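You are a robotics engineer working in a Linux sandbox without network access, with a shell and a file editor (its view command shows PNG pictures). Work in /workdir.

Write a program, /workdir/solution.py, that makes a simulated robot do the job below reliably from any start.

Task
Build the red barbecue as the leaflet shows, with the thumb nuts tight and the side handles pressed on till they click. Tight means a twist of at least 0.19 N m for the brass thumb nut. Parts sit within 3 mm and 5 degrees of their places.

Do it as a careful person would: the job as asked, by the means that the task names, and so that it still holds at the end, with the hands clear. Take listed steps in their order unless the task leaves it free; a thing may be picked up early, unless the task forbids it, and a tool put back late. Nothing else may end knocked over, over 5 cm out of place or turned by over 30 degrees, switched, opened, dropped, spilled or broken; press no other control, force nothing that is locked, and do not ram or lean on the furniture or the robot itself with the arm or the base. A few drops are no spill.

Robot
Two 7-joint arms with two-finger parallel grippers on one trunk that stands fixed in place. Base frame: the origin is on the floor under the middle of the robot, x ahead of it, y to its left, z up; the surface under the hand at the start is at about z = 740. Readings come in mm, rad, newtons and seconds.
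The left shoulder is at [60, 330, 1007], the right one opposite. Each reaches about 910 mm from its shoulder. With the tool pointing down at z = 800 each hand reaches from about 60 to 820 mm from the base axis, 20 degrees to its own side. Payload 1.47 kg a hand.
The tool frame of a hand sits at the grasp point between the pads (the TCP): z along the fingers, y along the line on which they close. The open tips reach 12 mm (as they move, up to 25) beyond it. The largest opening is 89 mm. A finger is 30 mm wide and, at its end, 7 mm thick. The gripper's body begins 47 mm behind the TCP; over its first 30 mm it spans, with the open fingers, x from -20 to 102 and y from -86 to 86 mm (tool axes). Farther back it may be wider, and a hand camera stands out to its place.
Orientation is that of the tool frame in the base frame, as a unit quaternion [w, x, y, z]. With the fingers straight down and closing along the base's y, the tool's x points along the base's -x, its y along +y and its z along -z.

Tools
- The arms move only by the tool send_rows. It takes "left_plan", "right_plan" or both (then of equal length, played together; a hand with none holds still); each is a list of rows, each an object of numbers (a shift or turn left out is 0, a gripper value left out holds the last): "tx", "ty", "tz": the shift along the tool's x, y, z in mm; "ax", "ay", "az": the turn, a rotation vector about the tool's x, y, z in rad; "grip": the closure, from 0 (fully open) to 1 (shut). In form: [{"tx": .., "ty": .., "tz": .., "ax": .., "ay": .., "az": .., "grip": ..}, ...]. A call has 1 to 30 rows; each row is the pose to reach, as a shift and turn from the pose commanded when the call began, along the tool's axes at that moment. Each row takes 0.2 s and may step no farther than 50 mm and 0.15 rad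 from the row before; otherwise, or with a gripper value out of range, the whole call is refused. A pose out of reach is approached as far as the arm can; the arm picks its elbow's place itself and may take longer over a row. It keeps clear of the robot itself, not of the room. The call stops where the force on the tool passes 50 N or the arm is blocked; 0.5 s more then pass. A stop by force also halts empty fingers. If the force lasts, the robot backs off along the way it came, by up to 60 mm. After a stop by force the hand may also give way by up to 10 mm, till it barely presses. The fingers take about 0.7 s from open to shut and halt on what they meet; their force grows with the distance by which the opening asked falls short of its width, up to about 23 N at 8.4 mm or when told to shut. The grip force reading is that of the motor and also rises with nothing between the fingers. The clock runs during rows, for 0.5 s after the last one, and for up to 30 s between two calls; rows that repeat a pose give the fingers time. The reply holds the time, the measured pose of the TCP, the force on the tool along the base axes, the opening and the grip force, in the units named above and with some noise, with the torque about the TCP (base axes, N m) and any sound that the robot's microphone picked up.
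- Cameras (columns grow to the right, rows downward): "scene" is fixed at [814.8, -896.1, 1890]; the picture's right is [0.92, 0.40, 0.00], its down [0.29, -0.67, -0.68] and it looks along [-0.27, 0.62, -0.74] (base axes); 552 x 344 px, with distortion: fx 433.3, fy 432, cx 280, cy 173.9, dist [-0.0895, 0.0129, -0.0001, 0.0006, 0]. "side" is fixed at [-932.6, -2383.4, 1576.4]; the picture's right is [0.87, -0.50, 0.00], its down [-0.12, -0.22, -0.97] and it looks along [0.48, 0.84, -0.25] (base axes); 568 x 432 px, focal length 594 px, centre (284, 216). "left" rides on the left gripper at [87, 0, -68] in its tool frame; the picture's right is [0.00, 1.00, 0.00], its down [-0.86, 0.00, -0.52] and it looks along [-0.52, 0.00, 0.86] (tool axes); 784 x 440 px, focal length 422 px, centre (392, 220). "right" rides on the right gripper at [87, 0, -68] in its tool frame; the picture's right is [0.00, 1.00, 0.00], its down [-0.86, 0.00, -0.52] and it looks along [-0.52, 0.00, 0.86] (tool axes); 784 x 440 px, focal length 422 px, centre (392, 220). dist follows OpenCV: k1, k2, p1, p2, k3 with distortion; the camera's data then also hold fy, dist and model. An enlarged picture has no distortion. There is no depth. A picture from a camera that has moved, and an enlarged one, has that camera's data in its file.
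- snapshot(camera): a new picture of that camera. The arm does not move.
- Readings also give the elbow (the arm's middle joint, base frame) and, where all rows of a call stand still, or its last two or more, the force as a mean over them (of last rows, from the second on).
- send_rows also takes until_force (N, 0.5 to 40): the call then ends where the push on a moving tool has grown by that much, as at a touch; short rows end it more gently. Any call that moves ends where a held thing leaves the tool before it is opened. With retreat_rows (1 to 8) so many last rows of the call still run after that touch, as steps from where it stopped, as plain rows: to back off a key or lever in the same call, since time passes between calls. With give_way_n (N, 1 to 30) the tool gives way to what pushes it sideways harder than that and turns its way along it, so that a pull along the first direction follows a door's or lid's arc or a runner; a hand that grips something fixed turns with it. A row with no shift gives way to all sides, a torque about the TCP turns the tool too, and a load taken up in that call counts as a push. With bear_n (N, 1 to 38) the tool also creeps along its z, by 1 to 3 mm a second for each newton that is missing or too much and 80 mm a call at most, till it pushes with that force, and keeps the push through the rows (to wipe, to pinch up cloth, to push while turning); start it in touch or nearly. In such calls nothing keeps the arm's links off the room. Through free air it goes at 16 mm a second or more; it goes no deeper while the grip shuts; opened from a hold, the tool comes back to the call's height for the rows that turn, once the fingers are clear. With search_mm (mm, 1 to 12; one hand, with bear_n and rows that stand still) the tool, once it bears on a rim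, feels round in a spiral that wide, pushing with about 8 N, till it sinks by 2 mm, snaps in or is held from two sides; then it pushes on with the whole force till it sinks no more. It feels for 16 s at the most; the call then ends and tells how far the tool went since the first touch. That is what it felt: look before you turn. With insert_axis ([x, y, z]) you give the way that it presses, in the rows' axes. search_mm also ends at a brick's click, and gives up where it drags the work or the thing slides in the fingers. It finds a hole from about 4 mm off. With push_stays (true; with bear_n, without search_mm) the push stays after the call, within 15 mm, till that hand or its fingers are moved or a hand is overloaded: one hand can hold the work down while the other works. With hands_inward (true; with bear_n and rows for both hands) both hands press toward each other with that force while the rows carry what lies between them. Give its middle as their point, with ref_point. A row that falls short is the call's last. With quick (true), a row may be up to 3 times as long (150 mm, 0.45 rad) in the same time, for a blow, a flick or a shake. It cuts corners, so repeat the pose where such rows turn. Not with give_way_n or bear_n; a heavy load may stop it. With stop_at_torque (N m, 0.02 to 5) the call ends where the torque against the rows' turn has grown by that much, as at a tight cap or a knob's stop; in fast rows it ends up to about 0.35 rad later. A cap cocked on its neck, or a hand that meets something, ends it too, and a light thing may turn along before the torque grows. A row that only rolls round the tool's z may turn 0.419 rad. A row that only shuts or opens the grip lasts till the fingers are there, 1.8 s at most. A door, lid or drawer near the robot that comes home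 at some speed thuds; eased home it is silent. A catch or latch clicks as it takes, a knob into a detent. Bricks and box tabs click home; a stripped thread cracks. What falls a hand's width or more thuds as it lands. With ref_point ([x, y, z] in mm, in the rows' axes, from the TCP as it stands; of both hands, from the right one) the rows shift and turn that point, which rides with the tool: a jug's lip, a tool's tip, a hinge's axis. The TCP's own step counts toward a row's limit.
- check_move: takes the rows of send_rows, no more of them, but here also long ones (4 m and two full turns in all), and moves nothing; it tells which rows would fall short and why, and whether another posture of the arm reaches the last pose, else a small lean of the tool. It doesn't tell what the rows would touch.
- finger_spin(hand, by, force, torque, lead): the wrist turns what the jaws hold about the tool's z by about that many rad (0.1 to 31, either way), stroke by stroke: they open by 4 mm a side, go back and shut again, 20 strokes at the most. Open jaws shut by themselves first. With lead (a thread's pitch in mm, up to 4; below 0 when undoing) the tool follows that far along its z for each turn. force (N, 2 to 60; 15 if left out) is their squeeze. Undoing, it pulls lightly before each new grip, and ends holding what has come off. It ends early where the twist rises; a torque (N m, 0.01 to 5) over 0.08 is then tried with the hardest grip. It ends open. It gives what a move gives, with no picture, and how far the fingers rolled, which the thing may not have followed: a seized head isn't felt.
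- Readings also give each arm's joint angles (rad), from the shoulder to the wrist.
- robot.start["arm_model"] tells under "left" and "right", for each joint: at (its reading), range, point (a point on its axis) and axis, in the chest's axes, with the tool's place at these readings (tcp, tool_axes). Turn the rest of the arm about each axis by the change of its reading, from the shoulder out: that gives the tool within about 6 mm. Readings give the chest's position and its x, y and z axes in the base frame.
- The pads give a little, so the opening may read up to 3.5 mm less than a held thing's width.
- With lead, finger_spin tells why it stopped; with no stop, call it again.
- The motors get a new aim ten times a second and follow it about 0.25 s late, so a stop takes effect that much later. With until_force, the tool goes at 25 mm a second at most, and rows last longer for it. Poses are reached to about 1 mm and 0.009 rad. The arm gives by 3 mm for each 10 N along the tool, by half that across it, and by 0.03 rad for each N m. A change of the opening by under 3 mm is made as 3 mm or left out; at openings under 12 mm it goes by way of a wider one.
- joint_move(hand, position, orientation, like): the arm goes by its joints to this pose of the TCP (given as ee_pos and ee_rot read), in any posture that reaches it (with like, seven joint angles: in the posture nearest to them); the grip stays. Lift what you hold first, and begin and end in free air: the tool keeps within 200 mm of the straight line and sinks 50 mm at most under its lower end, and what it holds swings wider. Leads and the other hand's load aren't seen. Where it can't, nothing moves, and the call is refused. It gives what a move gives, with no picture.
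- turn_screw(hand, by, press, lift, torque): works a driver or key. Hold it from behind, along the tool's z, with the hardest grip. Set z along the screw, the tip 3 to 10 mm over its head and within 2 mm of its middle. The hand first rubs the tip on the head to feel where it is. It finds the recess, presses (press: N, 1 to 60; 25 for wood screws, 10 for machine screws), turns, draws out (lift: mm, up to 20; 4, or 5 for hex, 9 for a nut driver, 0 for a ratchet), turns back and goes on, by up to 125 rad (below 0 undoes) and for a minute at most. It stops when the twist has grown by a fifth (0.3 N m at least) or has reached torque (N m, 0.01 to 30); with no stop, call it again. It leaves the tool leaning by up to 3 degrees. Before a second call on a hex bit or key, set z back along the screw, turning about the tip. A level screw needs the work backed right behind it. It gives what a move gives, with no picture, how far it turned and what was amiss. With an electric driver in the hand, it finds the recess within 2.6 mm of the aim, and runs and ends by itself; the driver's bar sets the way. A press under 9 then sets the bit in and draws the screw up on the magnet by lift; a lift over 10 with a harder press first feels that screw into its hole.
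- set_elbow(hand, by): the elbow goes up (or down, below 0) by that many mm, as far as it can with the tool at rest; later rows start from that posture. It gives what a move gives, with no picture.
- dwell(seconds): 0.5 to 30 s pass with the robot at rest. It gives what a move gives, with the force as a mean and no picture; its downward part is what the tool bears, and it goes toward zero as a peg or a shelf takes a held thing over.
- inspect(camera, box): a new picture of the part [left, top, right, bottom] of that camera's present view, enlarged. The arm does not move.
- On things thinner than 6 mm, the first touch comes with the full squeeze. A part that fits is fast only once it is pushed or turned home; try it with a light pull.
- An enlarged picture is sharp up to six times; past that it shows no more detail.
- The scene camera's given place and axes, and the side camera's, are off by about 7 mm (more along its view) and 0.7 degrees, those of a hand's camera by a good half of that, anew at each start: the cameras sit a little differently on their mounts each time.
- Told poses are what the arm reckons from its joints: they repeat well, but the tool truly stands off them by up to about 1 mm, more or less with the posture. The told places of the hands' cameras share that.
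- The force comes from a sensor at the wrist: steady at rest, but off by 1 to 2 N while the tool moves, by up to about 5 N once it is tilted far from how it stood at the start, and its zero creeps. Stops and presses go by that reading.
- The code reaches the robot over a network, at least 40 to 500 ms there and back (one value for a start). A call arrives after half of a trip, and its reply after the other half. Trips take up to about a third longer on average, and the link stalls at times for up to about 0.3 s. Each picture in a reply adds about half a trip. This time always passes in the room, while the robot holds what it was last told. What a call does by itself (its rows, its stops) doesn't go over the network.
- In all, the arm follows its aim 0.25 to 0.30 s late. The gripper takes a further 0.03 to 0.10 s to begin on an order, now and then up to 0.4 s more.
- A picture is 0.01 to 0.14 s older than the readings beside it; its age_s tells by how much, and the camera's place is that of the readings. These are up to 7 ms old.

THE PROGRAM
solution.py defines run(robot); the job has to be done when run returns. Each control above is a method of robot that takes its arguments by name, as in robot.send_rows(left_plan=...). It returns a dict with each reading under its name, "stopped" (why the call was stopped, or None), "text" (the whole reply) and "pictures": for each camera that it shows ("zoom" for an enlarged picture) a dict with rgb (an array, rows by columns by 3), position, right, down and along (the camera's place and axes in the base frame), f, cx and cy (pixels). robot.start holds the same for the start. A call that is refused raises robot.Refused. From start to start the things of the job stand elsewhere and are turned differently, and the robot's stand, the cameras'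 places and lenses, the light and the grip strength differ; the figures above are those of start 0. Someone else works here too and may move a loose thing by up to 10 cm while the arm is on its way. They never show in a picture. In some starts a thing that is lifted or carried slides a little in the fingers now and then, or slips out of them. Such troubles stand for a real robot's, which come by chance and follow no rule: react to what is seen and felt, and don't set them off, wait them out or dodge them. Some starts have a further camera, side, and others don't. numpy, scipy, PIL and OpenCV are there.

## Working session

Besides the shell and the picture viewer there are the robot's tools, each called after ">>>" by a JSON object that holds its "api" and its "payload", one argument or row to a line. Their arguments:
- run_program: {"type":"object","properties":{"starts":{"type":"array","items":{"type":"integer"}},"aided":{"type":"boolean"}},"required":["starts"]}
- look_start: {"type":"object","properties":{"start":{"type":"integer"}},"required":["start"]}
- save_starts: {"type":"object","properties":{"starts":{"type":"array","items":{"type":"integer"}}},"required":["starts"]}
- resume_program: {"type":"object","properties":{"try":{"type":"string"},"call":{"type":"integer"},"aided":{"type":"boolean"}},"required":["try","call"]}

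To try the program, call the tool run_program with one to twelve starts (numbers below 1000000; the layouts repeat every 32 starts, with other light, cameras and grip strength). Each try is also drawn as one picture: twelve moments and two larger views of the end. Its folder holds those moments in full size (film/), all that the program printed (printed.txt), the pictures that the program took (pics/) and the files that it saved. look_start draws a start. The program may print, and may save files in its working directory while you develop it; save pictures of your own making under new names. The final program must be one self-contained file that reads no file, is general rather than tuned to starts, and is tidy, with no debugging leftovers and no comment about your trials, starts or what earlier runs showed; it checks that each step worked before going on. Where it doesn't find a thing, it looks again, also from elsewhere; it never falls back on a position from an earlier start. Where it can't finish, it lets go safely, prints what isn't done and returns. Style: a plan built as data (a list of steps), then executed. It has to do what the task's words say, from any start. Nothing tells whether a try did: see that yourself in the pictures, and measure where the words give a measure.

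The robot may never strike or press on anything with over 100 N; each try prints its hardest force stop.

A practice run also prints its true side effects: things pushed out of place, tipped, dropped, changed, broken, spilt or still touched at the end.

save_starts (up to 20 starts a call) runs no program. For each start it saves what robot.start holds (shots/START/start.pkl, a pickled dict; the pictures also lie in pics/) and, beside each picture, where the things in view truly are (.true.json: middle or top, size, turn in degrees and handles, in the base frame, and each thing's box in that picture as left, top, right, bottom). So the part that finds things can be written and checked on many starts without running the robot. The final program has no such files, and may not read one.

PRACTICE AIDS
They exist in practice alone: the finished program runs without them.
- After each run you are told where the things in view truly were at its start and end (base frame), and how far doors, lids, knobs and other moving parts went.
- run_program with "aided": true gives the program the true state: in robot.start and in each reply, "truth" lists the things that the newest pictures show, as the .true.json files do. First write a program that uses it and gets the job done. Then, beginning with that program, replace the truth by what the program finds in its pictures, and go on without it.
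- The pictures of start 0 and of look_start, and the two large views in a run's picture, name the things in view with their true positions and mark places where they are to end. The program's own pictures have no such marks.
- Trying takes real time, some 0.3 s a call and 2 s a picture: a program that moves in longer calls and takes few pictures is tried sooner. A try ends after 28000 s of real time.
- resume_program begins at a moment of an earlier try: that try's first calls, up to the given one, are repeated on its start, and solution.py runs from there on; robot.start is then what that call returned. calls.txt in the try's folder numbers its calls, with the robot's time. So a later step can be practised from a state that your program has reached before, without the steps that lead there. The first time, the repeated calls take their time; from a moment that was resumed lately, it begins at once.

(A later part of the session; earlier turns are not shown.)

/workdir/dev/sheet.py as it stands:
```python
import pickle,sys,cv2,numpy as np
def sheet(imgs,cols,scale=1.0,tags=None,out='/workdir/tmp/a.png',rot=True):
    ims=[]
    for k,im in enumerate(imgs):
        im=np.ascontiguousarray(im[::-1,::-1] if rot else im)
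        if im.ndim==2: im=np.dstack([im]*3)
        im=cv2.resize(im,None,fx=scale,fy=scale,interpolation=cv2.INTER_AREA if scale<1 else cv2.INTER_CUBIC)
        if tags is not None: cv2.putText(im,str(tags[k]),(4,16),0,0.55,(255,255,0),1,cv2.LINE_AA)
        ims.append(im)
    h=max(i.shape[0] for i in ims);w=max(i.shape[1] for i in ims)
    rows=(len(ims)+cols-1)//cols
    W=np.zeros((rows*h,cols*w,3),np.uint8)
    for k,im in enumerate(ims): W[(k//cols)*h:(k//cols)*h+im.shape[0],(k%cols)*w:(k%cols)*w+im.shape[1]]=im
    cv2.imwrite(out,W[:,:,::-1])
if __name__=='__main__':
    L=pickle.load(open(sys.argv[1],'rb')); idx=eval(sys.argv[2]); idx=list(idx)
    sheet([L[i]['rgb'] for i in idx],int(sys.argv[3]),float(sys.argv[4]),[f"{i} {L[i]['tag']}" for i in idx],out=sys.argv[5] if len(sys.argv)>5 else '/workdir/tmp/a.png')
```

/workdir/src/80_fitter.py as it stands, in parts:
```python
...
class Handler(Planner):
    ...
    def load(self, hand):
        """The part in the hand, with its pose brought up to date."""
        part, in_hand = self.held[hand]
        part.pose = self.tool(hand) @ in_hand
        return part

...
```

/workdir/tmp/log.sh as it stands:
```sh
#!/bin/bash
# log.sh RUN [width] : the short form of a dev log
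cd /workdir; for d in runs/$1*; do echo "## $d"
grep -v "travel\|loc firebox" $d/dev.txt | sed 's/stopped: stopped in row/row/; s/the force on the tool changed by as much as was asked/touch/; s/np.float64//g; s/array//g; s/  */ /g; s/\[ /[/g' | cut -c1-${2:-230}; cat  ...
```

```bash
cd /workdir; tmp/log.sh 032_start135 200 | grep -n "TROUBLE\|NOT DONE\|===\|thread\|screwed\|WAY\|review\|missing\|Traceback\|Error" | cut -c1-200
```

```text
2:[48] missing []
3:[48] === STEP 0 left burner t 87 cpu 25 real 117
4:[48] WAY left cost 0.97 lean -0.20 from [447. -231. 741.] to [649. 212. 796.] direct
14:[80] === STEP 1 middle burner t 154 cpu 29 real 183
15:[80] WAY right cost 0.84 lean -0.10 from [432. -280. 741.] to [651. 94. 796.] direct
23:[102] === STEP 2 right burner t 187 cpu 32 real 220
24:[102] WAY right cost 0.62 lean -0.30 from [414. -329. 740.] to [652. -23. 796.] direct
28:[113] === TROUBLE the right arm was stopped on its way: stopped in row 3 (right hand): the held thing left the tool; the commanded pose is now the measured one t 202 cpu 33 real 235
29:[122] review lost []
30:[122] missing []
31:[122] === STEP 2 right burner t 216 cpu 36 real 251
32:[122] WAY right cost 0.61 lean -0.20 from [416. -321. 740.] to [652. -23. 796.] direct
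40:[143] === STEP 3 left thumb nut t 247 cpu 39 real 287
41:[143] WAY left cost 0.80 lean -0.00 from [291. -168. 753.] to [649. 212. 799.] direct
43:[150] WAY left cost 0.91 lean -0.17 from [287. -169. 744.] to [649. 212. 799.] direct
48:[170] === TROUBLE the thumb nut doesn't go into its seat t 304 cpu 45 real 347
49:[186] review lost []
50:[186] missing []
51:[186] === STEP 3 left thumb nut t 336 cpu 46 real 376
52:[186] WAY left cost 0.31 lean -0.00 from [227. 3. 740.] to [650. 212. 799.] direct
54:[191] WAY left cost 0.31 lean -0.04 from [228. 4. 740.] to [650. 212. 799.] direct
60:[213] thread stopped in row 5 (left hand): touch; the commanded pose now lies on the row's line, as far along as the tool got F [0.7 1.4 0.7] w 24.8 835.1
63:[247] screwed F [0. -0.2 0.5] w 28.8 t 581.0
66:[250] === STEP 4 middle thumb nut t 583 cpu 50 real 669
67:[250] WAY left cost 1.17 lean -0.00 from [519. -200. 740.] to [651. 93. 799.] direct
69:[256] WAY left cost 0.71 lean 0.02 from [520. -200. 740.] to [651. 93. 799.] direct
75:[279] thread stopped in row 7 (left hand): touch; the commanded pose now lies on the row's line, as far along as the tool got F [0.2 -0.1 -0.1] w 24.8 834.4
78:[313] screwed F [0. -0.2 0. ] w 29.2 t 834.0
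81:[316] === STEP 5 right thumb nut t 836 cpu 53 real 958
82:[316] WAY right cost 0.93 lean 0.00 from [279. -466. 753.] to [652. -25. 799.] direct
84:[320] WAY right cost 0.82 lean -0.04 from [278. -466. 753.] to [652. -25. 799.] direct
90:[341] thread stopped in row 7 (right hand): touch; the commanded pose now lies on the row's line, as far along as the tool got F [1.3 0.6 0.3] w 24.8 833.7
93:[375] screwed F [1.6 0.6 0.9] w 29.2 t 1073.3
96:[378] === STEP 6 left flame channel t 1075 cpu 59 real 1216
97:[378] WAY left cost 1.12 lean -0.00 from [311. -163. 741.] to [580. 152. 799.] direct
105:[405] === STEP 7 right flame channel t 1120 cpu 62 real 1261
106:[405] WAY right cost 1.36 lean -0.00 from [221. 336. 741.] to [580. 33. 799.] direct
114:[431] === STEP 8 left heat tent t 1164 cpu 66 real 1306
115:[431] WAY right cost 1.40 lean 0.30 from [527. -366. 741.] to [566. 210. 821.] direct
119:[443] === TROUBLE the right arm was stopped on its way: stopped in row 6 (right hand): the held thing left the tool; the commanded pose is now the measured one t 1188 cpu 67 real 1327
120:[450] review lost []
121:[450] missing []
122:[450] === STEP 8 left heat tent t 1198 cpu 69 real 1338
123:[450] WAY right cost 1.40 lean 0.30 from [527. -366. 741.] to [566. 210. 821.] direct
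127:[459] === TROUBLE the right arm was stopped on its way: stopped in row 5 (right hand): the held thing left the tool; the commanded pose is now the measured one t 1214 cpu 70 real 1354
128:[466] review lost []
129:[466] missing []
130:[466] === STEP 8 left heat tent t 1224 cpu 72 real 1366
131:[466] WAY right cost 1.40 lean 0.30 from [517. -369. 741.] to [566. 210. 821.] direct
139:[488] === STEP 9 middle heat tent t 1254 cpu 75 real 1405
140:[488] WAY right cost 0.62 lean 0.00 from [631. -497. 740.] to [568. 93. 821.] direct
148:[512] === STEP 10 right heat tent t 1286 cpu 77 real 1444
149:[512] WAY right cost 0.58 lean 0.25 from [808. -301. 740.] to [763. -301. 740.] DRAG
150:[516] === TROUBLE the right arm has no clear way to [807. -301. 844.] t 1298 cpu 79 real 1454
151:[523] review lost []
152:[523] missing []
153:[523] === STEP 10 right heat tent t 1305 cpu 80 real 1461
154:[523] WAY right cost 0.57 lean 0.25 from [808. -302. 740.] to [763. -302. 740.] DRAG
155:[527] === TROUBLE the right arm has no clear way to [807. -301. 843.] t 1313 cpu 81 real 1468
156:[534] review lost []
157:[534] missing []
158:[534] === STEP 10 right heat tent t 1321 cpu 82 real 1476
159:[534] WAY right cost 0.57 lean 0.25 from [809. -302. 739.] to [764. -302. 739.] DRAG
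160:[538] === TROUBLE the right arm has no clear way to [807. -301. 842.] t 1330 cpu 84 real 1484
161:[545] review lost []
162:[545] missing []
163:[545] === STEP 10 right heat tent t 1339 cpu 84 real 1495
164:[545] WAY right cost 0.57 lean 0.25 from [809. -302. 740.] to [764. -302. 740.] DRAG
165:[549] === TROUBLE the right arm has no clear way to [807. -301. 843.] t 1348 cpu 86 real 1504
166:[556] review lost []
167:[556] missing []
168:[556] === STEP 10 right heat tent t 1355 cpu 87 real 1513
169:[556] WAY right cost 0.57 lean 0.25 from [808. -302. 740.] to [763. -302. 740.] DRAG
170:[560] === TROUBLE the right arm has no clear way to [807. -301. 843.] t 1364 cpu 89 real 1521
171:[567] review lost []
172:[567] missing []
173:[567] NOT DONE 10
174:[567] === STEP 11 right grate t 1371 cpu 90 real 1530
175:[567] WAY left cost 0.23 lean -0.10 from [378. 400. 741.] to [569. -25. 845.] direct
183:[589] === STEP 12 middle grate t 1400 cpu 93 real 1566
184:[589] WAY left cost 0.03 lean -0.00 from [353. 580. 741.] to [569. 93. 845.] direct
192:[613] === STEP 13 left grate t 1432 cpu 95 real 1605
193:[613] WAY left cost 0.04 lean -0.00 from [585. 492. 740.] to [567. 210. 845.] direct
201:[637] === STEP 14 left side handle t 1462 cpu 98 real 1639
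202:[637] WAY left cost 0.94 lean -0.00 from [683. 559. 741.] to [567. 301. 819.] direct
212:[661] === STEP 15 right side handle t 1498 cpu 100 real 1687
213:[661] WAY left cost 1.73 lean 0.40 from [829. 484. 741.] to [570. -117. 819.] direct
214:[666] === TROUBLE the left arm has no clear way to [827. 482. 823.] t 1508 cpu 101 real 1695
215:[673] review lost []
216:[673] missing []
217:[673] === STEP 15 right side handle t 1517 cpu 101 real 1703
218:[673] WAY left cost 1.75 lean 0.40 from [829. 484. 740.] to [570. -117. 819.] direct
219:[678] === TROUBLE the left arm has no clear way to [827. 482. 822.] t 1527 cpu 102 real 1712
220:[685] review lost []
221:[685] missing []
222:[685] === STEP 15 right side handle t 1536 cpu 103 real 1720
223:[685] WAY left cost 1.74 lean 0.40 from [829. 484. 740.] to [570. -117. 819.] direct
224:[690] === TROUBLE the left arm has no clear way to [827. 483. 822.] t 1546 cpu 104 real 1729
225:[697] review lost []
226:[697] missing []
227:[697] === STEP 15 right side handle t 1554 cpu 104 real 1739
228:[697] WAY left cost 1.75 lean 0.39 from [829. 484. 740.] to [570. -117. 819.] direct
229:[702] === TROUBLE the left arm has no clear way to [827. 482. 822.] t 1564 cpu 105 real 1749
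230:[709] review lost []
231:[709] missing []
232:[709] === STEP 15 right side handle t 1572 cpu 105 real 1758
233:[709] WAY left cost 1.76 lean 0.30 from [829. 484. 739.] to [570. -117. 819.] direct
234:[714] === TROUBLE the left arm has no clear way to [812. 469. 821.] t 1584 cpu 107 real 1768
235:[721] review lost []
236:[721] missing []
237:[721] NOT DONE 15
238:[721] === STEP 16 grease cup t 1592 cpu 107 real 1777
239:[721] WAY right cost 0.45 lean -0.01 from [677. -270. 741.] to [468. -120. 787.] direct
247:[744] === STEP 17 left rack post t 1627 cpu 110 real 1818
248:[744] WAY left cost 1.57 lean 0.60 from [431. -408. 743.] to [677. 286. 815.] direct
250:[751] === TROUBLE the rack post isn't where it was t 1642 cpu 113 real 1831
251:[755] TROUBLE IN RECOVERY the right arm has no clear way to [440. -598. 1024.]
252:[755] === STEP 17 left rack post t 1647 cpu 114 real 1836
253:[755] WAY left cost 1.57 lean 0.60 from [431. -408. 743.] to [677. 286. 815.] direct
254:[755] === TROUBLE the right arm has no clear way to [677. 108. 1060.] t 1647 cpu 117 real 1839
255:[757] TROUBLE IN RECOVERY the right arm has no clear way to [440. -598. 1024.]
256:[757] === STEP 17 left rack post t 1652 cpu 118 real 1843
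257:[757] WAY left cost 1.57 lean 0.60 from [431. -408. 743.] to [677. 286. 815.] direct
258:[757] === TROUBLE the right arm has no clear way to [677. 108. 1060.] t 1652 cpu 121 real 1846
259:[759] TROUBLE IN RECOVERY the right arm has no clear way to [440. -598. 1024.]
260:[759] === STEP 17 left rack post t 1656 cpu 122 real 1850
261:[759] WAY left cost 1.57 lean 0.60 from [431. -408. 743.] to [677. 286. 815.] direct
262:[759] === TROUBLE the right arm has no clear way to [677. 108. 1060.] t 1656 cpu 125 real 1853
263:[761] TROUBLE IN RECOVERY the right arm has no clear way to [440. -598. 1024.]
264:[761] === STEP 17 left rack post t 1661 cpu 126 real 1857
265:[761] WAY left cost 1.57 lean 0.60 from [431. -408. 743.] to [677. 286. 815.] direct
266:[761] === TROUBLE the right arm has no clear way to [677. 108. 1060.] t 1661 cpu 129 real 1860
267:[763] TROUBLE IN RECOVERY the right arm has no clear way to [440. -598. 1024.]
268:[763] NOT DONE 17
269:[763] === STEP 18 right rack post t 1666 cpu 129 real 1864
270:[763] WAY right cost 0.11 lean -0.00 from [431. -458. 743.] to [682. -98. 815.] direct
278:[789] === STEP 19 warming rack t 1708 cpu 132 real 1913
279:[789] WAY left cost 0.40 lean -0.20 from [300. 76. 740.] to [681. 94. 923.] direct
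282:[799] === TROUBLE the left hand was row 6 (left hand): the held thing left the tool; the commanded pose is now the measured one t 1729 cpu 132 real 1927
283:[807] review lost []
284:[807] missing []
285:[807] === STEP 19 warming rack t 1746 cpu 135 real 1944
286:[807] WAY left cost 0.54 lean 0.09 from [297. 75. 741.] to [681. 94. 923.] direct
298:[846] === TROUBLE the warming rack doesn't go into its seat t 1822 cpu 140 real 2044
299:[862] review lost []
300:[862] missing []
301:[862] === STEP 19 warming rack t 1854 cpu 141 real 2078
302:[862] WAY left cost 0.44 lean -0.30 from [227. 2. 739.] to [680. 93. 923.] direct
306:[874] === TROUBLE the left arm was stopped on its way: stopped (left hand): the held thing left the tool; the commanded pose is now the measured one t 1877 cpu 142 real 2104
307:[879] review lost []
308:[879] missing [('warming rack', 1)]
309:[905] review lost []
310:[905] missing [('warming rack', 1)]
311:[926] review lost []
312:[926] missing [('warming rack', 1)]
313:[926] === STEP 19 warming rack t 1962 cpu 152 real 2185
314:[926] === TROUBLE no warming rack is to be seen t 1962 cpu 152 real 2185
315:[931] review lost []
316:[931] missing [('warming rack', 1)]
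317:[959] review lost []
318:[959] missing [('warming rack', 1)]
319:[980] review lost []
320:[980] missing [('warming rack', 1)]
321:[980] === STEP 19 warming rack t 2053 cpu 164 real 2265
322:[980] === TROUBLE no warming rack is to be seen t 2053 cpu 164 real 2265
323:[985] review lost []
324:[985] missing [('warming rack', 1)]
325:[1013] review lost []
326:[1013] missing [('warming rack', 1)]
327:[1032] review lost []
328:[1032] missing [('warming rack', 1)]
329:[1032] NOT DONE 19
330:[1032] === END t 2137 cpu 174 real 2348
```

```bash
cd /workdir; for r in 131 133; do tmp/log.sh 032_start$r 160 | grep "##\|TROUBLE\|NOT DONE\|thread\|HALT\|DRAG\|review\|Traceback\|Error\|END" | cut -c1-170 | sed 's/; the commanded pose now.*got//'; done; echo; tmp/log.sh 032_start130 330 | sed -n 120,124p;  tmp/log.sh 032_start135 260 | sed -n '24,28p;44,48p;115,119p;248,250p;279,282p'
```

```text
## runs/032_start131
[104] === TROUBLE the burner isn't where it was t 199 cpu 34 real 234
[113] review lost [('burner', ([398., -269., 750.]))]
[162] thread stopped in row 6 (left hand): touch F [0. -0.9 -0.2] w 24.8 834.0
[199] WAY right cost 2.41 lean -0.30 from [303. -491. 749.] to [394. -174. 740.] HALT
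[203] WAY right cost 2.46 lean -0.00 from [303. -498. 740.] to [394. -174. 740.] HALT
[245] thread stopped in row 6 (left hand): touch F [-0.4 -0.2 -0.4] w 24.8 833.9
[305] thread stopped in row 7 (right hand): touch F [-0.2 0.1 -0.3] w 24.8 834.6
[543] === TROUBLE the left arm has no clear way to [742. 591. 820.] t 1369 cpu 103 real 1516
[552] review lost []
[575] WAY left cost 0.93 lean 0.50 from [834. 479. 741.] to [747. 455. 741.] DRAG
[717] === END t 1694 cpu 126 real 1868
## runs/032_start133
[97] === TROUBLE the fingers didn't close on the burner t 219 cpu 34 real 246
[106] review lost [('burner', ([365., -398., 751.]))]
[162] thread stopped in row 5 (left hand): touch F [1. -0.7 0.3] w 24.9 834.5
[223] thread stopped in row 5 (right hand): touch F [0.1 0.5 0.4] w 24.3 835.6
[286] thread stopped in row 6 (right hand): touch F [-0.8 0.3 -0.7] w 24.9 834.3
[529] === TROUBLE the left arm has no clear way to [714. 541. 819.] t 1501 cpu 75 real 1592
[536] review lost []
[542] === TROUBLE the left arm has no clear way to [714. 541. 818.] t 1528 cpu 78 real 1617
[549] review lost []
[555] === TROUBLE the left arm has no clear way to [714. 541. 818.] t 1555 cpu 80 real 1641
[562] review lost []
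[568] === TROUBLE the left arm has no clear way to [714. 541. 818.] t 1583 cpu 82 real 1667
[575] review lost []
[581] === TROUBLE the left arm has no clear way to [714. 540. 819.] t 1610 cpu 85 real 1691
[588] review lost []
[588] NOT DONE 14
[722] === END t 1902 cpu 99 real 1991

[445] WAY right cost 1.22 lean 0.75 from [870. -278. 740.] to [765. -278. 740.] DRAG
[451] loc heat tent [451] 0.86/0.85 moved [-0.7 -0.5 0.8 -0.1 2. 0.3]
[453] === TROUBLE the fingertips didn't meet the heat tent t 1172 cpu 86 real 1329
[458] TROUBLE IN RECOVERY the right arm has no clear way to [736. -270. 1054.]
[458] === STEP 10 right heat tent t 1181 cpu 86 real 1337
[102] WAY right cost 0.62 lean -0.30 from [414. -329. 740.] to [652. -23. 796.] direct
[107] loc burner [107] 0.69/0.68 moved [0. 0.6 0.3 0.1 -1.1 -1.8]
[112] took F [0.4 0.3 -0.6] w 18.7
[113] send_rows row 3 (right hand): the held thing left the tool | 
[113] === TROUBLE the right arm was stopped on its way: stopped in row 3 (right hand): the held thing left the tool; the commanded pose is now the measured one t 202 cpu 33 real 235
[155] REFUSED joint_move was refused: it found no way there; nothing moved
[159] loc thumb nut [159] 0.63/0.60 moved [-6.6 -1.1 1. 0.2 0.2 135.5]
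[164] took F [0.2 -0.3 -0.4] w 24.5
[170] loc thumb nut [168, 170] 0.75/0.73 moved [6.8 0.3 -9.9 -0.1 196.9 0.2]
[170] === TROUBLE the thumb nut doesn't go into its seat t 304 cpu 45 real 347
[431] WAY right cost 1.40 lean 0.30 from [527. -366. 741.] to [566. 210. 821.] direct
[437] loc heat tent [437] 0.83/0.83 moved [-0.1 -0. 0.7 0.7 -0.6 -0.4]
[442] took F [1.9 0.6 -0.6] w 54.0
[443] send_rows row 6 (right hand): the held thing left the tool | heard: thud
[443] === TROUBLE the right arm was stopped on its way: stopped in row 6 (right hand): the held thing left the tool; the commanded pose is now the measured one t 1188 cpu 67 real 1327
[744] WAY left cost 1.57 lean 0.60 from [431. -408. 743.] to [677. 286. 815.] direct
[751] loc rack post [751] 0.00/0.00 moved [0. 0. -0. 0. -0. -0.]
[751] === TROUBLE the rack post isn't where it was t 1642 cpu 113 real 1831
[789] WAY left cost 0.40 lean -0.20 from [300. 76. 740.] to [681. 94. 923.] direct
[794] loc warming rack [794] 0.64/0.64 moved [0.1 -0. -0.4 -0.9 -1.1 -1.5]
[799] send_rows row 6 (left hand): the held thing left the tool | 
[799] === TROUBLE the left hand was row 6 (left hand): the held thing left the tool; the commanded pose is now the measured one t 1729 cpu 132 real 1927
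```

```bash
cd /workdir; cat src/30_kinematics.py; cat src/25_finding.py
```

```text
# ---------------------------------------------------------------------------------------------
# Arm kinematics
# ---------------------------------------------------------------------------------------------

SHOULDER = {hand: np.array([60.0, 330.0 * SIDE[hand], 1007.0]) for hand in HANDS}
UPPER_ARM = np.array([52.5, 0.0, 293.0])
FOREARM = np.array([-77.5, 0.0, 342.5])
WRIST_TO_TCP = np.array([-76.0, 0.0, 246.8])
JOINT_LOW = np.array([-3.054, -2.024, -3.054, -0.052, -3.054, -1.658, -3.054])
JOINT_HIGH = np.array([3.054, 2.059, 3.054, 3.159, 3.054, 3.106, 3.054])
HALF_TURN = pose(turn=(0, 0, np.pi))
CAMERA_TILT = 0.5441
CAMERA_IN_TOOL = pose((86.8, 0, -68.4), (0, -CAMERA_TILT, 0)) @ pose(turn=(0, 0, np.pi / 2))


def pointing_down(position, heading, lean=0.0, roll=0.0):
    """A tool pose with the camera towards the heading; leaning lifts the camera."""
    return flat(*position, heading) @ pose(turn=(np.pi + roll, 0, 0)) @ pose(turn=(0, lean, 0))


def looking_at(target, distance, heading, slant=0.0):
    """A tool pose whose camera sees the target clear of the fingers, from the side of the heading."""
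    tool = pointing_down((0, 0, 0), heading, CAMERA_TILT - 0.16 - slant)
    eye = np.array([np.sin(slant) * np.cos(heading), np.sin(slant) * np.sin(heading), np.cos(slant)]) * distance
    return pose(target + eye - (tool @ CAMERA_IN_TOOL)[:3, 3]) @ tool


def joint_frames(hand, joints):
    """The frames behind the seven joints; the last one is the tool's."""
    frames, frame = [], pose(SHOULDER[hand])
    links = ((0, 0, 0), (0, 0, 0), UPPER_ARM, FOREARM, (0, 0, 0), WRIST_TO_TCP * (1, 0, 0), WRIST_TO_TCP * (0, 0, 1))
    for index, (angle, link) in enumerate(zip(joints, links)):
        frame = frame @ pose(turn=(0, angle, 0) if index % 2 else (0, 0, -SIDE[hand] * angle)) @ pose(link)
        frames.append(frame)
    return frames[:-1] + [frame @ HALF_TURN]


def limb_points(hand, joints):
    """Points along the middle of the arm, from the elbow to the flange."""
    frames = joint_frames(hand, joints)
    return np.vstack([np.linspace(frames[2][:3, 3], frames[3][:3, 3], 7), frames[5][:3, 3],
                      carry(frames[6], (0, 0, -160))])


def best_posture(hand, tool, near=None, loyalty=0.01):
    """The most comfortable joint angles for a tool pose and their strain, or (None, inf).

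    The wrist roll is swept over its range; the other joints follow from it in closed form.
    """
    roll = np.tile(np.linspace(-2.85, 2.85, 96), 2)
    branch = np.repeat([1.0, -1.0], 96)
    flange = (tool @ HALF_TURN)[:3, :3] @ Rotation.from_euler("z", -roll).as_matrix()
    wrist = tool[:3, 3] - flange @ WRIST_TO_TCP - SHOULDER[hand]
    upper, fore, span = np.linalg.norm(UPPER_ARM), np.linalg.norm(FOREARM), np.linalg.norm(wrist, axis=1)
    bend = np.arccos(np.clip((span ** 2 - upper ** 2 - fore ** 2) / (2 * upper * fore), -1, 1))
    elbow = bend + np.arctan2(UPPER_ARM[0], UPPER_ARM[2]) - np.arctan2(FOREARM[0], FOREARM[2])
    unbend = Rotation.from_euler("y", -elbow).as_matrix()
    local = unbend @ UPPER_ARM + FOREARM
    hinge = flange[:, :, 1]
    towards = wrist - hinge * (wrist * hinge).sum(1, keepdims=True)
    share = local[:, 2] / np.maximum(np.linalg.norm(towards, axis=1), 1e-6)
    z = unit(towards) * share[:, None]
    z += np.cross(hinge, unit(towards)) * (branch * np.sqrt(np.clip(1 - share ** 2, 0, 1)))[:, None]
    x = unit((wrist - local[:, 2:] * z) / local[:, :1])
    forearm = np.stack([x, np.cross(z, x), z], axis=2)
    arm = forearm @ unbend
    hand_turn = forearm.transpose(0, 2, 1) @ flange
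    first = np.arctan2(arm[:, 1, 2], arm[:, 0, 2])
    second = np.arccos(np.clip(arm[:, 2, 2], -1, 1))
    third = np.arctan2(arm[:, 2, 1], -arm[:, 2, 0])
    flip = np.abs(third) > np.pi / 2
    joints = np.c_[wrap(first + np.pi * flip), np.where(flip, -second, second), wrap(third + np.pi * flip), elbow,
                   np.arctan2(-hand_turn[:, 0, 1], hand_turn[:, 1, 1]),
                   np.arctan2(-hand_turn[:, 2, 0], hand_turn[:, 2, 2]), roll]
    joints[:, ::2] *= -SIDE[hand]
    slack = np.minimum(joints - JOINT_LOW, JOINT_HIGH - joints).min(1)
    elbow_height = (arm @ UPPER_ARM)[:, 2]
    strain = (0.15 * joints[:, 4] ** 2 + 0.03 * joints[:, 2] ** 2 + 0.01 * roll ** 2
              + 2 * np.clip(0.6 - slack, 0, None) ** 2 + 3 * np.clip(0.6 - bend, 0, None) ** 2
              + np.clip(60 - elbow_height, 0, None) / 300 + np.clip(200 - span, 0, None) / 200)
    if near is not None:
        strain += loyalty * ((joints - near) ** 2).sum(1)
    strain[(np.abs(share) > 1) | (bend < 0.2) | (slack < 0.12) | (elbow_height < -90)
           | (np.abs(joints[:, 4]) > 2.0)] = np.inf
    best = np.argmin(strain)
    return (joints[best], strain[best]) if np.isfinite(strain[best]) else (None, np.inf)


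# ---------------------------------------------------------------------------------------------
# Finding things by their colours
# ---------------------------------------------------------------------------------------------

def silhouette(view, things, grow=0):
    """The pixels that these things cover."""
    mask = np.zeros(view.size[::-1], np.uint8)
    for thing in things:
        key = (id(thing.model), (inverse(view.camera) @ thing.pose).round(3).tobytes())
        if key not in view.images:
            solids = [carry(thing.pose, solid.reshape(-1, 3)) for solid in thing.model.solids]
            view.images[key] = [cv2.convexHull(view.pixels(corners).clip(-3e4, 3e4).round().astype(np.int32))
                                for corners in solids if carry(inverse(view.camera), corners)[:, 2].max() > 5]
        for outline in view.images[key]:
            cv2.fillConvexPoly(mask, outline, 1)
    return cv2.dilate(mask, np.ones((2 * grow + 1,) * 2, np.uint8)) > 0


def tones(view, table, covers):
    """How far each pixel is grey, dark and brass, compared with the wood of the table."""
    if "tones" not in view.images:
        red, green, blue = np.log(cv2.GaussianBlur(view.rgb.astype(np.float32), (0, 0), 1.0) + 6).transpose(2, 0, 1)
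        cool, yellow, light = blue - red, green - (red + blue) / 2, (red + green + blue) / 3
        bare = silhouette(view, [table]) & ~silhouette(view, [*view.grippers, *covers], 4)
        if bare.sum() < 2000:
            bare[:] = True
        counts, steps = np.histogram(cool[bare], np.arange(-1.2, 0.5, 0.02))
        counts = ndimage.gaussian_filter1d(counts.astype(float), 1.5)
        warmest = np.flatnonzero((counts == ndimage.maximum_filter1d(counts, 7)) & (counts > 0.4 * counts.max()))[0]
        wood = np.float32(bare & (np.abs(cool - steps[warmest] - 0.04) < 0.1))

        def above_wood(channel):
            usual = np.median(channel[wood > 0])
            return channel - usual - cv2.blur((channel - usual) * wood, (90, 90)) / (cv2.blur(wood, (90, 90)) + 0.05)

        cool, yellow, light = above_wood(cool), above_wood(yellow), light - np.median(light[wood > 0])
        view.images["tones"] = np.dstack([(cool - 0.06) / 0.09, (-light - 0.45) / 0.3, (yellow - 0.07) / 0.06]).clip(0, 1)
    return view.images["tones"]


class Chart:
    """A map of one level, into which the views are merged."""

    def __init__(self, height, centre, half, cell=2.0):
        self.cell, self.corner = cell, np.asarray(centre[:2]) - half
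        xs, ys = (self.corner[axis] + np.arange(0, 2 * half[axis], cell) for axis in (0, 1))
        self.points = np.dstack(np.broadcast_arrays(xs[:, None], ys, height))

    def flattened(self, view, image):
        return sample(image.astype(np.float32), view.pixels(self.points), cv2.BORDER_CONSTANT)

    def merged(self, views, covers, layer):
        """The mean of each view's layer where nothing covers it, steep views counting most; else 0."""
        total, seen = 0.0, 0.01
        for view in views:
            rays = view.camera[:3, 3] - self.points
            free = cv2.erode(self.flattened(view, ~silhouette(view, [*view.grippers, *covers], 2)), None)
            weight = free * (rays[..., 2] ** 2 / (rays * rays).sum(2)) ** 3
            total, seen = total + layer(view) * weight, seen + weight
        return np.float32(total / seen)

    def tone(self, views, table, covers, tone):
        """1 where the level has the tone, -1 where it is bare."""
        def layer(view):
            grey, dark, brass = self.flattened(view, tones(view, table, covers)).transpose(2, 0, 1)
            wood = (1 - grey) * (1 - brass)
            return {"steel": grey * (1 - 0.7 * dark) - wood, "black": grey * dark - wood, "brass": 2 * brass,
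                    "wood": wood - grey}[tone]
        return self.merged(views, covers, layer)

    def edges(self, views, covers):
        """The direction of the level's edges, as two maps of a vector of twice their angle."""
        return self.merged(views, covers, lambda view: edge_directions(
            self.flattened(view, view.colours(0.6)), 1.5, view.grain()).transpose(2, 0, 1))

    def stencil(self, model, yaw, band):
        """How far each cell round the model's middle is from the model, seen from above."""
        middle = (model.low + model.high) / 2
        radius = int((np.linalg.norm((model.high - middle)[:2]) + band + 4) / self.cell) + 1
        outside = np.ones((2 * radius + 1,) * 2, np.uint8)
        for solid in model.solids:
            corners = carry(flat(0, 0, 0, yaw), solid.reshape(-1, 3) - middle)[:, 1::-1] / self.cell + radius
            cv2.fillConvexPoly(outside, cv2.convexHull((corners * 16).astype(np.int32)), 0, shift=4)
        return cv2.distanceTransform(outside, cv2.DIST_L2, 3) * self.cell

    def best_places(self, model, yaws, score, least, count):
        """The best scores, and the poses on the table that have them; score gives a map for each yaw."""
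        scores = np.array([score(yaw) for yaw in yaws])
        peaks = np.flatnonzero((scores == ndimage.maximum_filter(scores, (5, 7, 7), mode="wrap")) & (scores > least))
        places = []
        for peak in peaks[np.argsort(-scores.flat[peaks])[:count]]:
            turn, *cell = np.unravel_index(peak, scores.shape)
            middle = flat(*(self.corner + np.array(cell) * self.cell), TABLE_Z, yaws[turn])
            places.append((scores.flat[peak], middle @ flat(*-(model.low + model.high)[:2] / 2)))
        return places

    def places_by_tone(self, model, yaws, tone, band, count):
        """Where the model has the tone and the band round it doesn't."""
        def score(yaw):
            gap = self.stencil(model, yaw, band)
            within, around = (correlate(tone, zone / zone.sum()) for zone in (gap == 0, (gap > 3) & (gap <= 3 + band)))
            return np.minimum(within - around, 4 * within + 0.5) / 2
        return self.best_places(model, yaws, score, 0.25, count)

    def places_by_outline(self, model, yaws, edges, count):
        """Where the model's outline runs along edges."""
        def score(yaw):
            outline = edge_directions(np.float32(self.stencil(model, yaw, 6) == 0)[..., None], 1.5, 0.1)
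            return sum(correlate(edges[axis], outline[..., axis]) for axis in (0, 1)) / np.hypot(*outline.T).sum()
        return self.best_places(model, yaws, score, 0.1, count)


def correlate(chart, stencil):
    return cv2.filter2D(chart, -1, np.float32(stencil), borderType=cv2.BORDER_CONSTANT)


def brass_spot(views, table, covers, guess, reach):
    """The middle of the space round the guess that is brass in all views."""
    points = guess + grid((reach, 2), (reach, 2), (reach, 2)).reshape(-1, 3)
    points = points[points[:, 2] > TABLE_Z]
    score = np.zeros(len(points))
    for view in views:
        if view.shows(guess[None], covers)[0]:
            brass = cv2.GaussianBlur(tones(view, table, covers)[..., 2], (0, 0), 4 * view.scale(guess))
            score += sample(brass, view.pixels(points)[None], cv2.BORDER_CONSTANT)[0]
    return points[score >= 0.9 * score.max()].mean(0)


ON_TABLE = np.array([5.0, 5.0, 0.5, 0.004, 0.004, 0.08])


def find_lying(kind, count, views, table, covers, centre, half):
    """The poses of up to so many parts of this kind that rest on the table, the surest first."""
    model = kind.model
    chart = Chart(TABLE_Z + (kind.seen_at or 0.6 * model.high[2]), centre, half)
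    length = model.high[0] - model.low[0]
    yaws = np.arange(0, 2 * np.pi / kind.turns, np.pi / max(24, length // 6)) if kind.turns else [0.0]
    places = chart.places_by_tone(model, yaws, chart.tone(views, table, covers, kind.tone), 6, 3 * count + 3)
    places = [(score, place) for score, place in places
              if (np.abs(carry(inverse(table.pose), Thing(model, place).middle())[:2]) < TABLE.high[:2]).all()]
    if kind is NUT:
        return [raised(flat(*spot[:2]), spot[2] - NUT_HEAD) for spot in
                (brass_spot(views, table, covers, carry(place, (0, 0, 18)), 20) for _, place in places[:count])]
    spread = ON_TABLE * (1, 1, 1, 1, 1, kind.turns > 0)
    fits = [(score, fit(Thing(model, place), views, covers, spread, (4, 2, 1))) for score, place in places]
    found = []
    for score, result in sorted(fits, key=lambda pair: -pair[0] * pair[1].match ** 2):
        thing = Thing(model, result.pose)
        if result.match > 0.35 and score * result.match > 0.2 and clearance(thing, found, 1.0) >= 1.0:
            found.append(thing)
    return [thing.pose for thing in found[:count]]


def find_board(views, covers, centre, half):
    """The fit of the board that the posts stand in."""
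    chart = Chart(TABLE_Z + 14, centre, half)
    places = chart.places_by_outline(BOARD, np.arange(60) * np.pi / 60, chart.edges(views, covers), 6)
    stand = Model(BOARD.solids + [carry(hole, solid) for hole in BOARD_HOLES for solid in POST.model.solids])
    poses = [place @ turn for _, place in places for turn in (np.eye(4), HALF_TURN)]
    return best_fit(Thing(stand, np.eye(4)), poses, views, covers, ON_TABLE, (3, 1.5))


def fit_nut(centre, views, blockers):
    """The fit of a nut that rests in any attitude with its head at about this point."""
    def tried(head):
        return fit(Thing(NUT.model, head @ flat(0, 0, -NUT_HEAD)), views, blockers, (3, 3, 3, 0.25, 0.25, 0.25),
                   (2.5, 1.5, 0.8, 0.4), head)

    best = max((tried(flat(*centre, heading) @ pose(turn=(0, tilt, 0))) for tilt, count in ((0, 1), (0.6, 8), (1.57, 8))
                for heading in np.arange(count) * np.pi / 4), key=lambda result: result.match)
    overturned = tried(best.pose @ pose((0, 0, NUT_HEAD), (np.pi, 0, 0)))
    collar_shows = tilt_of(overturned.pose) > 2 and overturned.match > 0.87 * best.match
    return overturned if collar_shows or overturned.match > best.match else best
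```

```bash
cd /workdir; cat dev/lib.py; cat > tmp/tr.py <<'EOF'
import sys, pickle, glob, numpy as np
run = glob.glob('/workdir/runs/%s*' % sys.argv[1])[0]
S = pickle.load(open(run + '/state.pkl', 'rb')); hand = sys.argv[2]
want = [n for a in sys.argv[3:] for n in (range(int(a.split('-')[0]), int(a.split('-')[-1]) + 1))]
for n, c, k, r in S['trace']:
    if n in want:
        print(n, c, {a: b for a, b in k.items() if a not in ('position', 'orientation', 'like', 'box', 'insert_axis')}, 't', r.get('time'), r.get(hand + '_ee_pos'), 'F', r.get(hand + '_contact_force'), 'w', r.get(hand + '_gripper_width'), 'g', r.get(hand + '_grasp_force'), (r.get('stopped') or '')[:70], r.get('heard', ''))
EOF
python3 tmp/tr.py 032_start135 right 110-114 440-444 456-460 472-475; python3 tmp/tr.py 032_start135 left 797-800 870-875; python3 tmp/tr.py 032_start130 right 449-455
```

```text
import pickle,json,glob,os,sys,time
exec(compile(''.join(open(f).read() for f in sorted(glob.glob('/workdir/src/*.py'))),'/workdir/tmp/all.py','exec'))
open('/workdir/tmp/all.py','w').write(''.join(open(f).read() for f in sorted(glob.glob('/workdir/src/*.py'))))
sys.path.insert(0,'/workdir/dev')
from sheet import sheet
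np.set_printoptions(suppress=True,linewidth=200,precision=2)
def truth(s): return json.load(open(f'/workdir/shots/{s%32}/pics/000_scene.true.json'))['things']
def truthF(s):
    t=[t for t in truth(s) if 'firebox' in t['name']][0]
    return flat(*t['centre'][:2],740,np.radians(t['yaw']+90))@flat(15,8.5)
def logviews(run,mounts=None):
    L=pickle.load(open(f'/workdir/runs/{run}/log.pkl','rb'))
    return [View(p,p['hand'],p['reading'][p['hand']+'_gripper_width'] if 'reading' in p else 88,np.eye(4) if mounts is None else mounts[p['hand']]) for p in L]
def draw(view,things,blockers=(),scale=1,im=None,col=(0,255,0)):
    if im is None: im=cv2.resize(view.rgb,None,fx=scale,fy=scale,interpolation=cv2.INTER_CUBIC)
    for t in things:
        P,T=visible_edges(t,view,[b for b in blockers if b is not t],5000)
        for u,v in zip(view.pixels(P-T*.3),view.pixels(P+T*.3)):
            cv2.line(im,tuple((((u+.5)*scale-.5)*16).astype(int)),tuple((((v+.5)*scale-.5)*16).astype(int)),col,1,cv2.LINE_AA,4)
    return im
def tw(M): return twist_of(M)*[1,1,1,1e3,1e3,1e3]
def load_run(run):
    """state and views (dict by my call number) of a run"""
    d=glob.glob(f'/workdir/runs/{run}*')[0]; S=pickle.load(open(d+'/state.pkl','rb'))
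    fs=[f for f in sorted(glob.glob(d+'/pics/*.png'),key=lambda f:int(os.path.basename(f).split('_')[0])) if not os.path.basename(f).startswith('000')]
    fs=fs[len(fs)-len(S['views']):]
    class Lazy(dict):
        def __missing__(self,n):
            k=[v['n'] for v in S['views']].index(n); v=S['views'][k]; T=v['told']
            pic=dict(rgb=np.ascontiguousarray(cv2.imread(fs[k])[:,:,::-1]),position=T[:3,3],right=T[:3,0],down=T[:3,1],along=T[:3,2],f=v['focal'],cx=v['centre'][0]+.5,cy=v['centre'][1]+.5)
            w=View(pic,v['hand'],S['mounts'][v['hand']],[Thing(gripper_model(round(v['opening']),False),v.get('tool',T@inverse(CAMERA_IN_TOOL)))]+([Thing(gripper_model(round(v['other'][1]),True),v['other'][0])] if 'other' in v else [])); w.n=n; w.file=fs[k]; self[n]=w; return w
    S['ns']=[v['n'] for v in S['views']]
    return S,Lazy()
def replay(S,W,n):
    """thing, views, blockers, record of the part's locate that used view n"""
    K={k.name:k for k in KINDS}; f=[f for f in S['fits'] if n in f['ns'] and f['kind']][-1]
    views=[W[m] for m in f['ns']]
    for v,c in zip(views,f['cams']): v.camera=c
    for v,m in zip(views,f.get('before',[])): v.before=m and W[m]
    bl=[]
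    for name,T in f['blockers']: bl+=[Thing(FIREBOX,T),Thing(KNOBS,T)] if name=='firebox' else [Part(K[name].model,T,K[name])]
    bl+=[Thing(LEAFLET,S['leaflet'])]
    k=K[f['kind'][0]]; return Part(k.model,f['start'],k),views,bl,f
110 send_rows {'until_force': 6} t 198.6 [322.9, -330.4, 770.9] F [0.1, 0.1, 0.4] w 27.7 g 0.1  
111 send_rows {} t 199.6 [323.0, -330.5, 771.0] F [0.4, 0.0, 0.4] w 18.7 g 27.5  
112 send_rows {'until_force': 18} t 201.4 [322.9, -330.5, 792.8] F [0.4, 0.3, -0.6] w 18.7 g 27.5  
113 send_rows {} t 202.5 [322.8, -330.5, 852.9] F [0.4, 0.1, 0.6] w 0.0 g 22.5 stopped in row 3 (right hand): the held thing left the tool; the comma 
114 send_rows {} t 203.6 [322.7, -330.6, 852.7] F [0.3, -0.1, 0.5] w 6.1 g 0.0  
440 send_rows {'until_force': 6} t 1182.2 [527.1, -364.8, 767.8] F [1.9, 0.4, 0.6] w 64.4 g 0.1  
441 send_rows {} t 1183.8 [527.0, -364.8, 768.0] F [1.2, 0.5, 1.2] w 54.0 g 27.2  
442 send_rows {'until_force': 18} t 1185.6 [526.9, -365.5, 787.7] F [1.9, 0.6, -0.6] w 54.0 g 27.9  
443 send_rows {} t 1187.8 [526.7, -365.5, 937.4] F [1.4, 0.4, 0.5] w 0.7 g 3.7 stopped in row 6 (right hand): the held thing left the tool; the comma thud
444 send_rows {} t 1188.8 [526.9, -365.5, 937.5] F [2.0, 0.7, 0.6] w 0.0 g 23.2  
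456 send_rows {'until_force': 6} t 1208.7 [527.2, -365.1, 767.7] F [1.7, 0.9, 0.7] w 64.1 g 0.0  
457 send_rows {} t 1210.3 [527.1, -365.1, 767.8] F [1.3, 0.9, 1.8] w 54.0 g 27.9  
458 send_rows {'until_force': 18} t 1212.1 [527.2, -364.3, 788.6] F [2.3, 0.9, -0.4] w 54.0 g 28.1  
459 send_rows {} t 1213.6 [526.7, -364.8, 909.5] F [1.9, 1.3, 0.7] w 0.0 g 15.0 stopped in row 5 (right hand): the held thing left the tool; the comma 
460 send_rows {} t 1214.5 [526.9, -364.4, 909.3] F [2.0, 1.0, 0.8] w 0.0 g 15.3  
472 send_rows {'until_force': 6} t 1233.7 [517.4, -370.0, 767.7] F [2.1, 0.8, 1.2] w 64.4 g 0.1  
473 send_rows {} t 1235.2 [517.5, -369.9, 767.9] F [2.3, 1.0, 1.0] w 54.0 g 27.5  
474 send_rows {'until_force': 18} t 1236.9 [517.5, -370.1, 787.9] F [2.0, 0.4, -0.4] w 54.0 g 27.7  
475 send_rows {} t 1238.6 [516.9, -369.5, 907.7] F [1.9, 0.8, -0.6] w 54.0 g 27.5  
797 send_rows {'until_force': 6} t 1725.1 [300.0, 74.9, 768.2] F [-0.3, 0.2, 0.3] w 65.9 g 0.1  
798 send_rows {} t 1726.7 [299.9, 74.9, 768.4] F [-0.5, 0.2, 0.5] w 56.2 g 27.9  
799 send_rows {'until_force': 18} t 1728.7 [300.5, 75.2, 790.4] F [-0.5, 0.0, 0.2] w 28.4 g 2.8 stopped in row 6 (left hand): the held thing left the tool; the comman 
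800 send_rows {} t 1730.0 [300.6, 75.2, 790.4] F [-0.3, 0.1, 0.2] w 34.9 g 0.0  
870 send_rows {} t 1866.9 [226.6, -0.4, 769.2] F [-1.6, 0.2, 1.3] w 56.2 g 27.7  
871 send_rows {'until_force': 18} t 1868.7 [226.9, -0.3, 790.5] F [-0.6, 0.2, -2.0] w 56.2 g 28.2  
872 joint_move {'hand': 'right'} t 1872.5 [226.9, -0.2, 790.5] F [-0.5, 0.1, -2.1] w 56.2 g 27.6  
873 send_rows {} t 1874.0 [227.4, -0.5, 880.7] F [-0.6, 0.1, -2.0] w 56.2 g 28.4  
874 joint_move {'hand': 'left'} t 1877.4 [662.0, 75.0, 986.0] F [1.1, 0.6, -0.3] w 0.0 g 20.9 stopped (left hand): the held thing left the tool; the commanded pose  
875 send_rows {} t 1878.2 [661.1, 73.4, 984.7] F [0.0, -0.2, 0.6] w 0.0 g 21.5  
449 joint_move {'hand': 'right'} t 1162.5 [329.8, -380.7, 1080.1] F [0.5, -0.5, -0.4] w 0.0 g 22.5  
450 joint_move {'hand': 'right'} t 1165.2 [838.2, -284.7, 845.4] F [0.2, -0.3, -0.5] w 0.0 g 22.6  
451 snapshot {'camera': 'right'} t None None F None w None g None  
452 send_rows {'until_force': 8} t 1168.7 [858.3, -281.0, 794.9] F [0.1, -0.3, -0.3] w 0.0 g 22.3  
453 send_rows {'until_force': 4} t 1171.9 [868.2, -279.0, 786.0] F [0.6, -0.6, 1.9] w 0.0 g 21.8  
454 send_rows {} t 1173.2 [868.2, -278.2, 786.2] F [0.9, 0.5, 2.6] w 5.7 g 0.5  
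455 send_rows {'until_force': 18} t 1176.6 [867.9, -278.9, 844.4] F [0.4, -0.1, -0.6] w 5.7 g 0.0  
```

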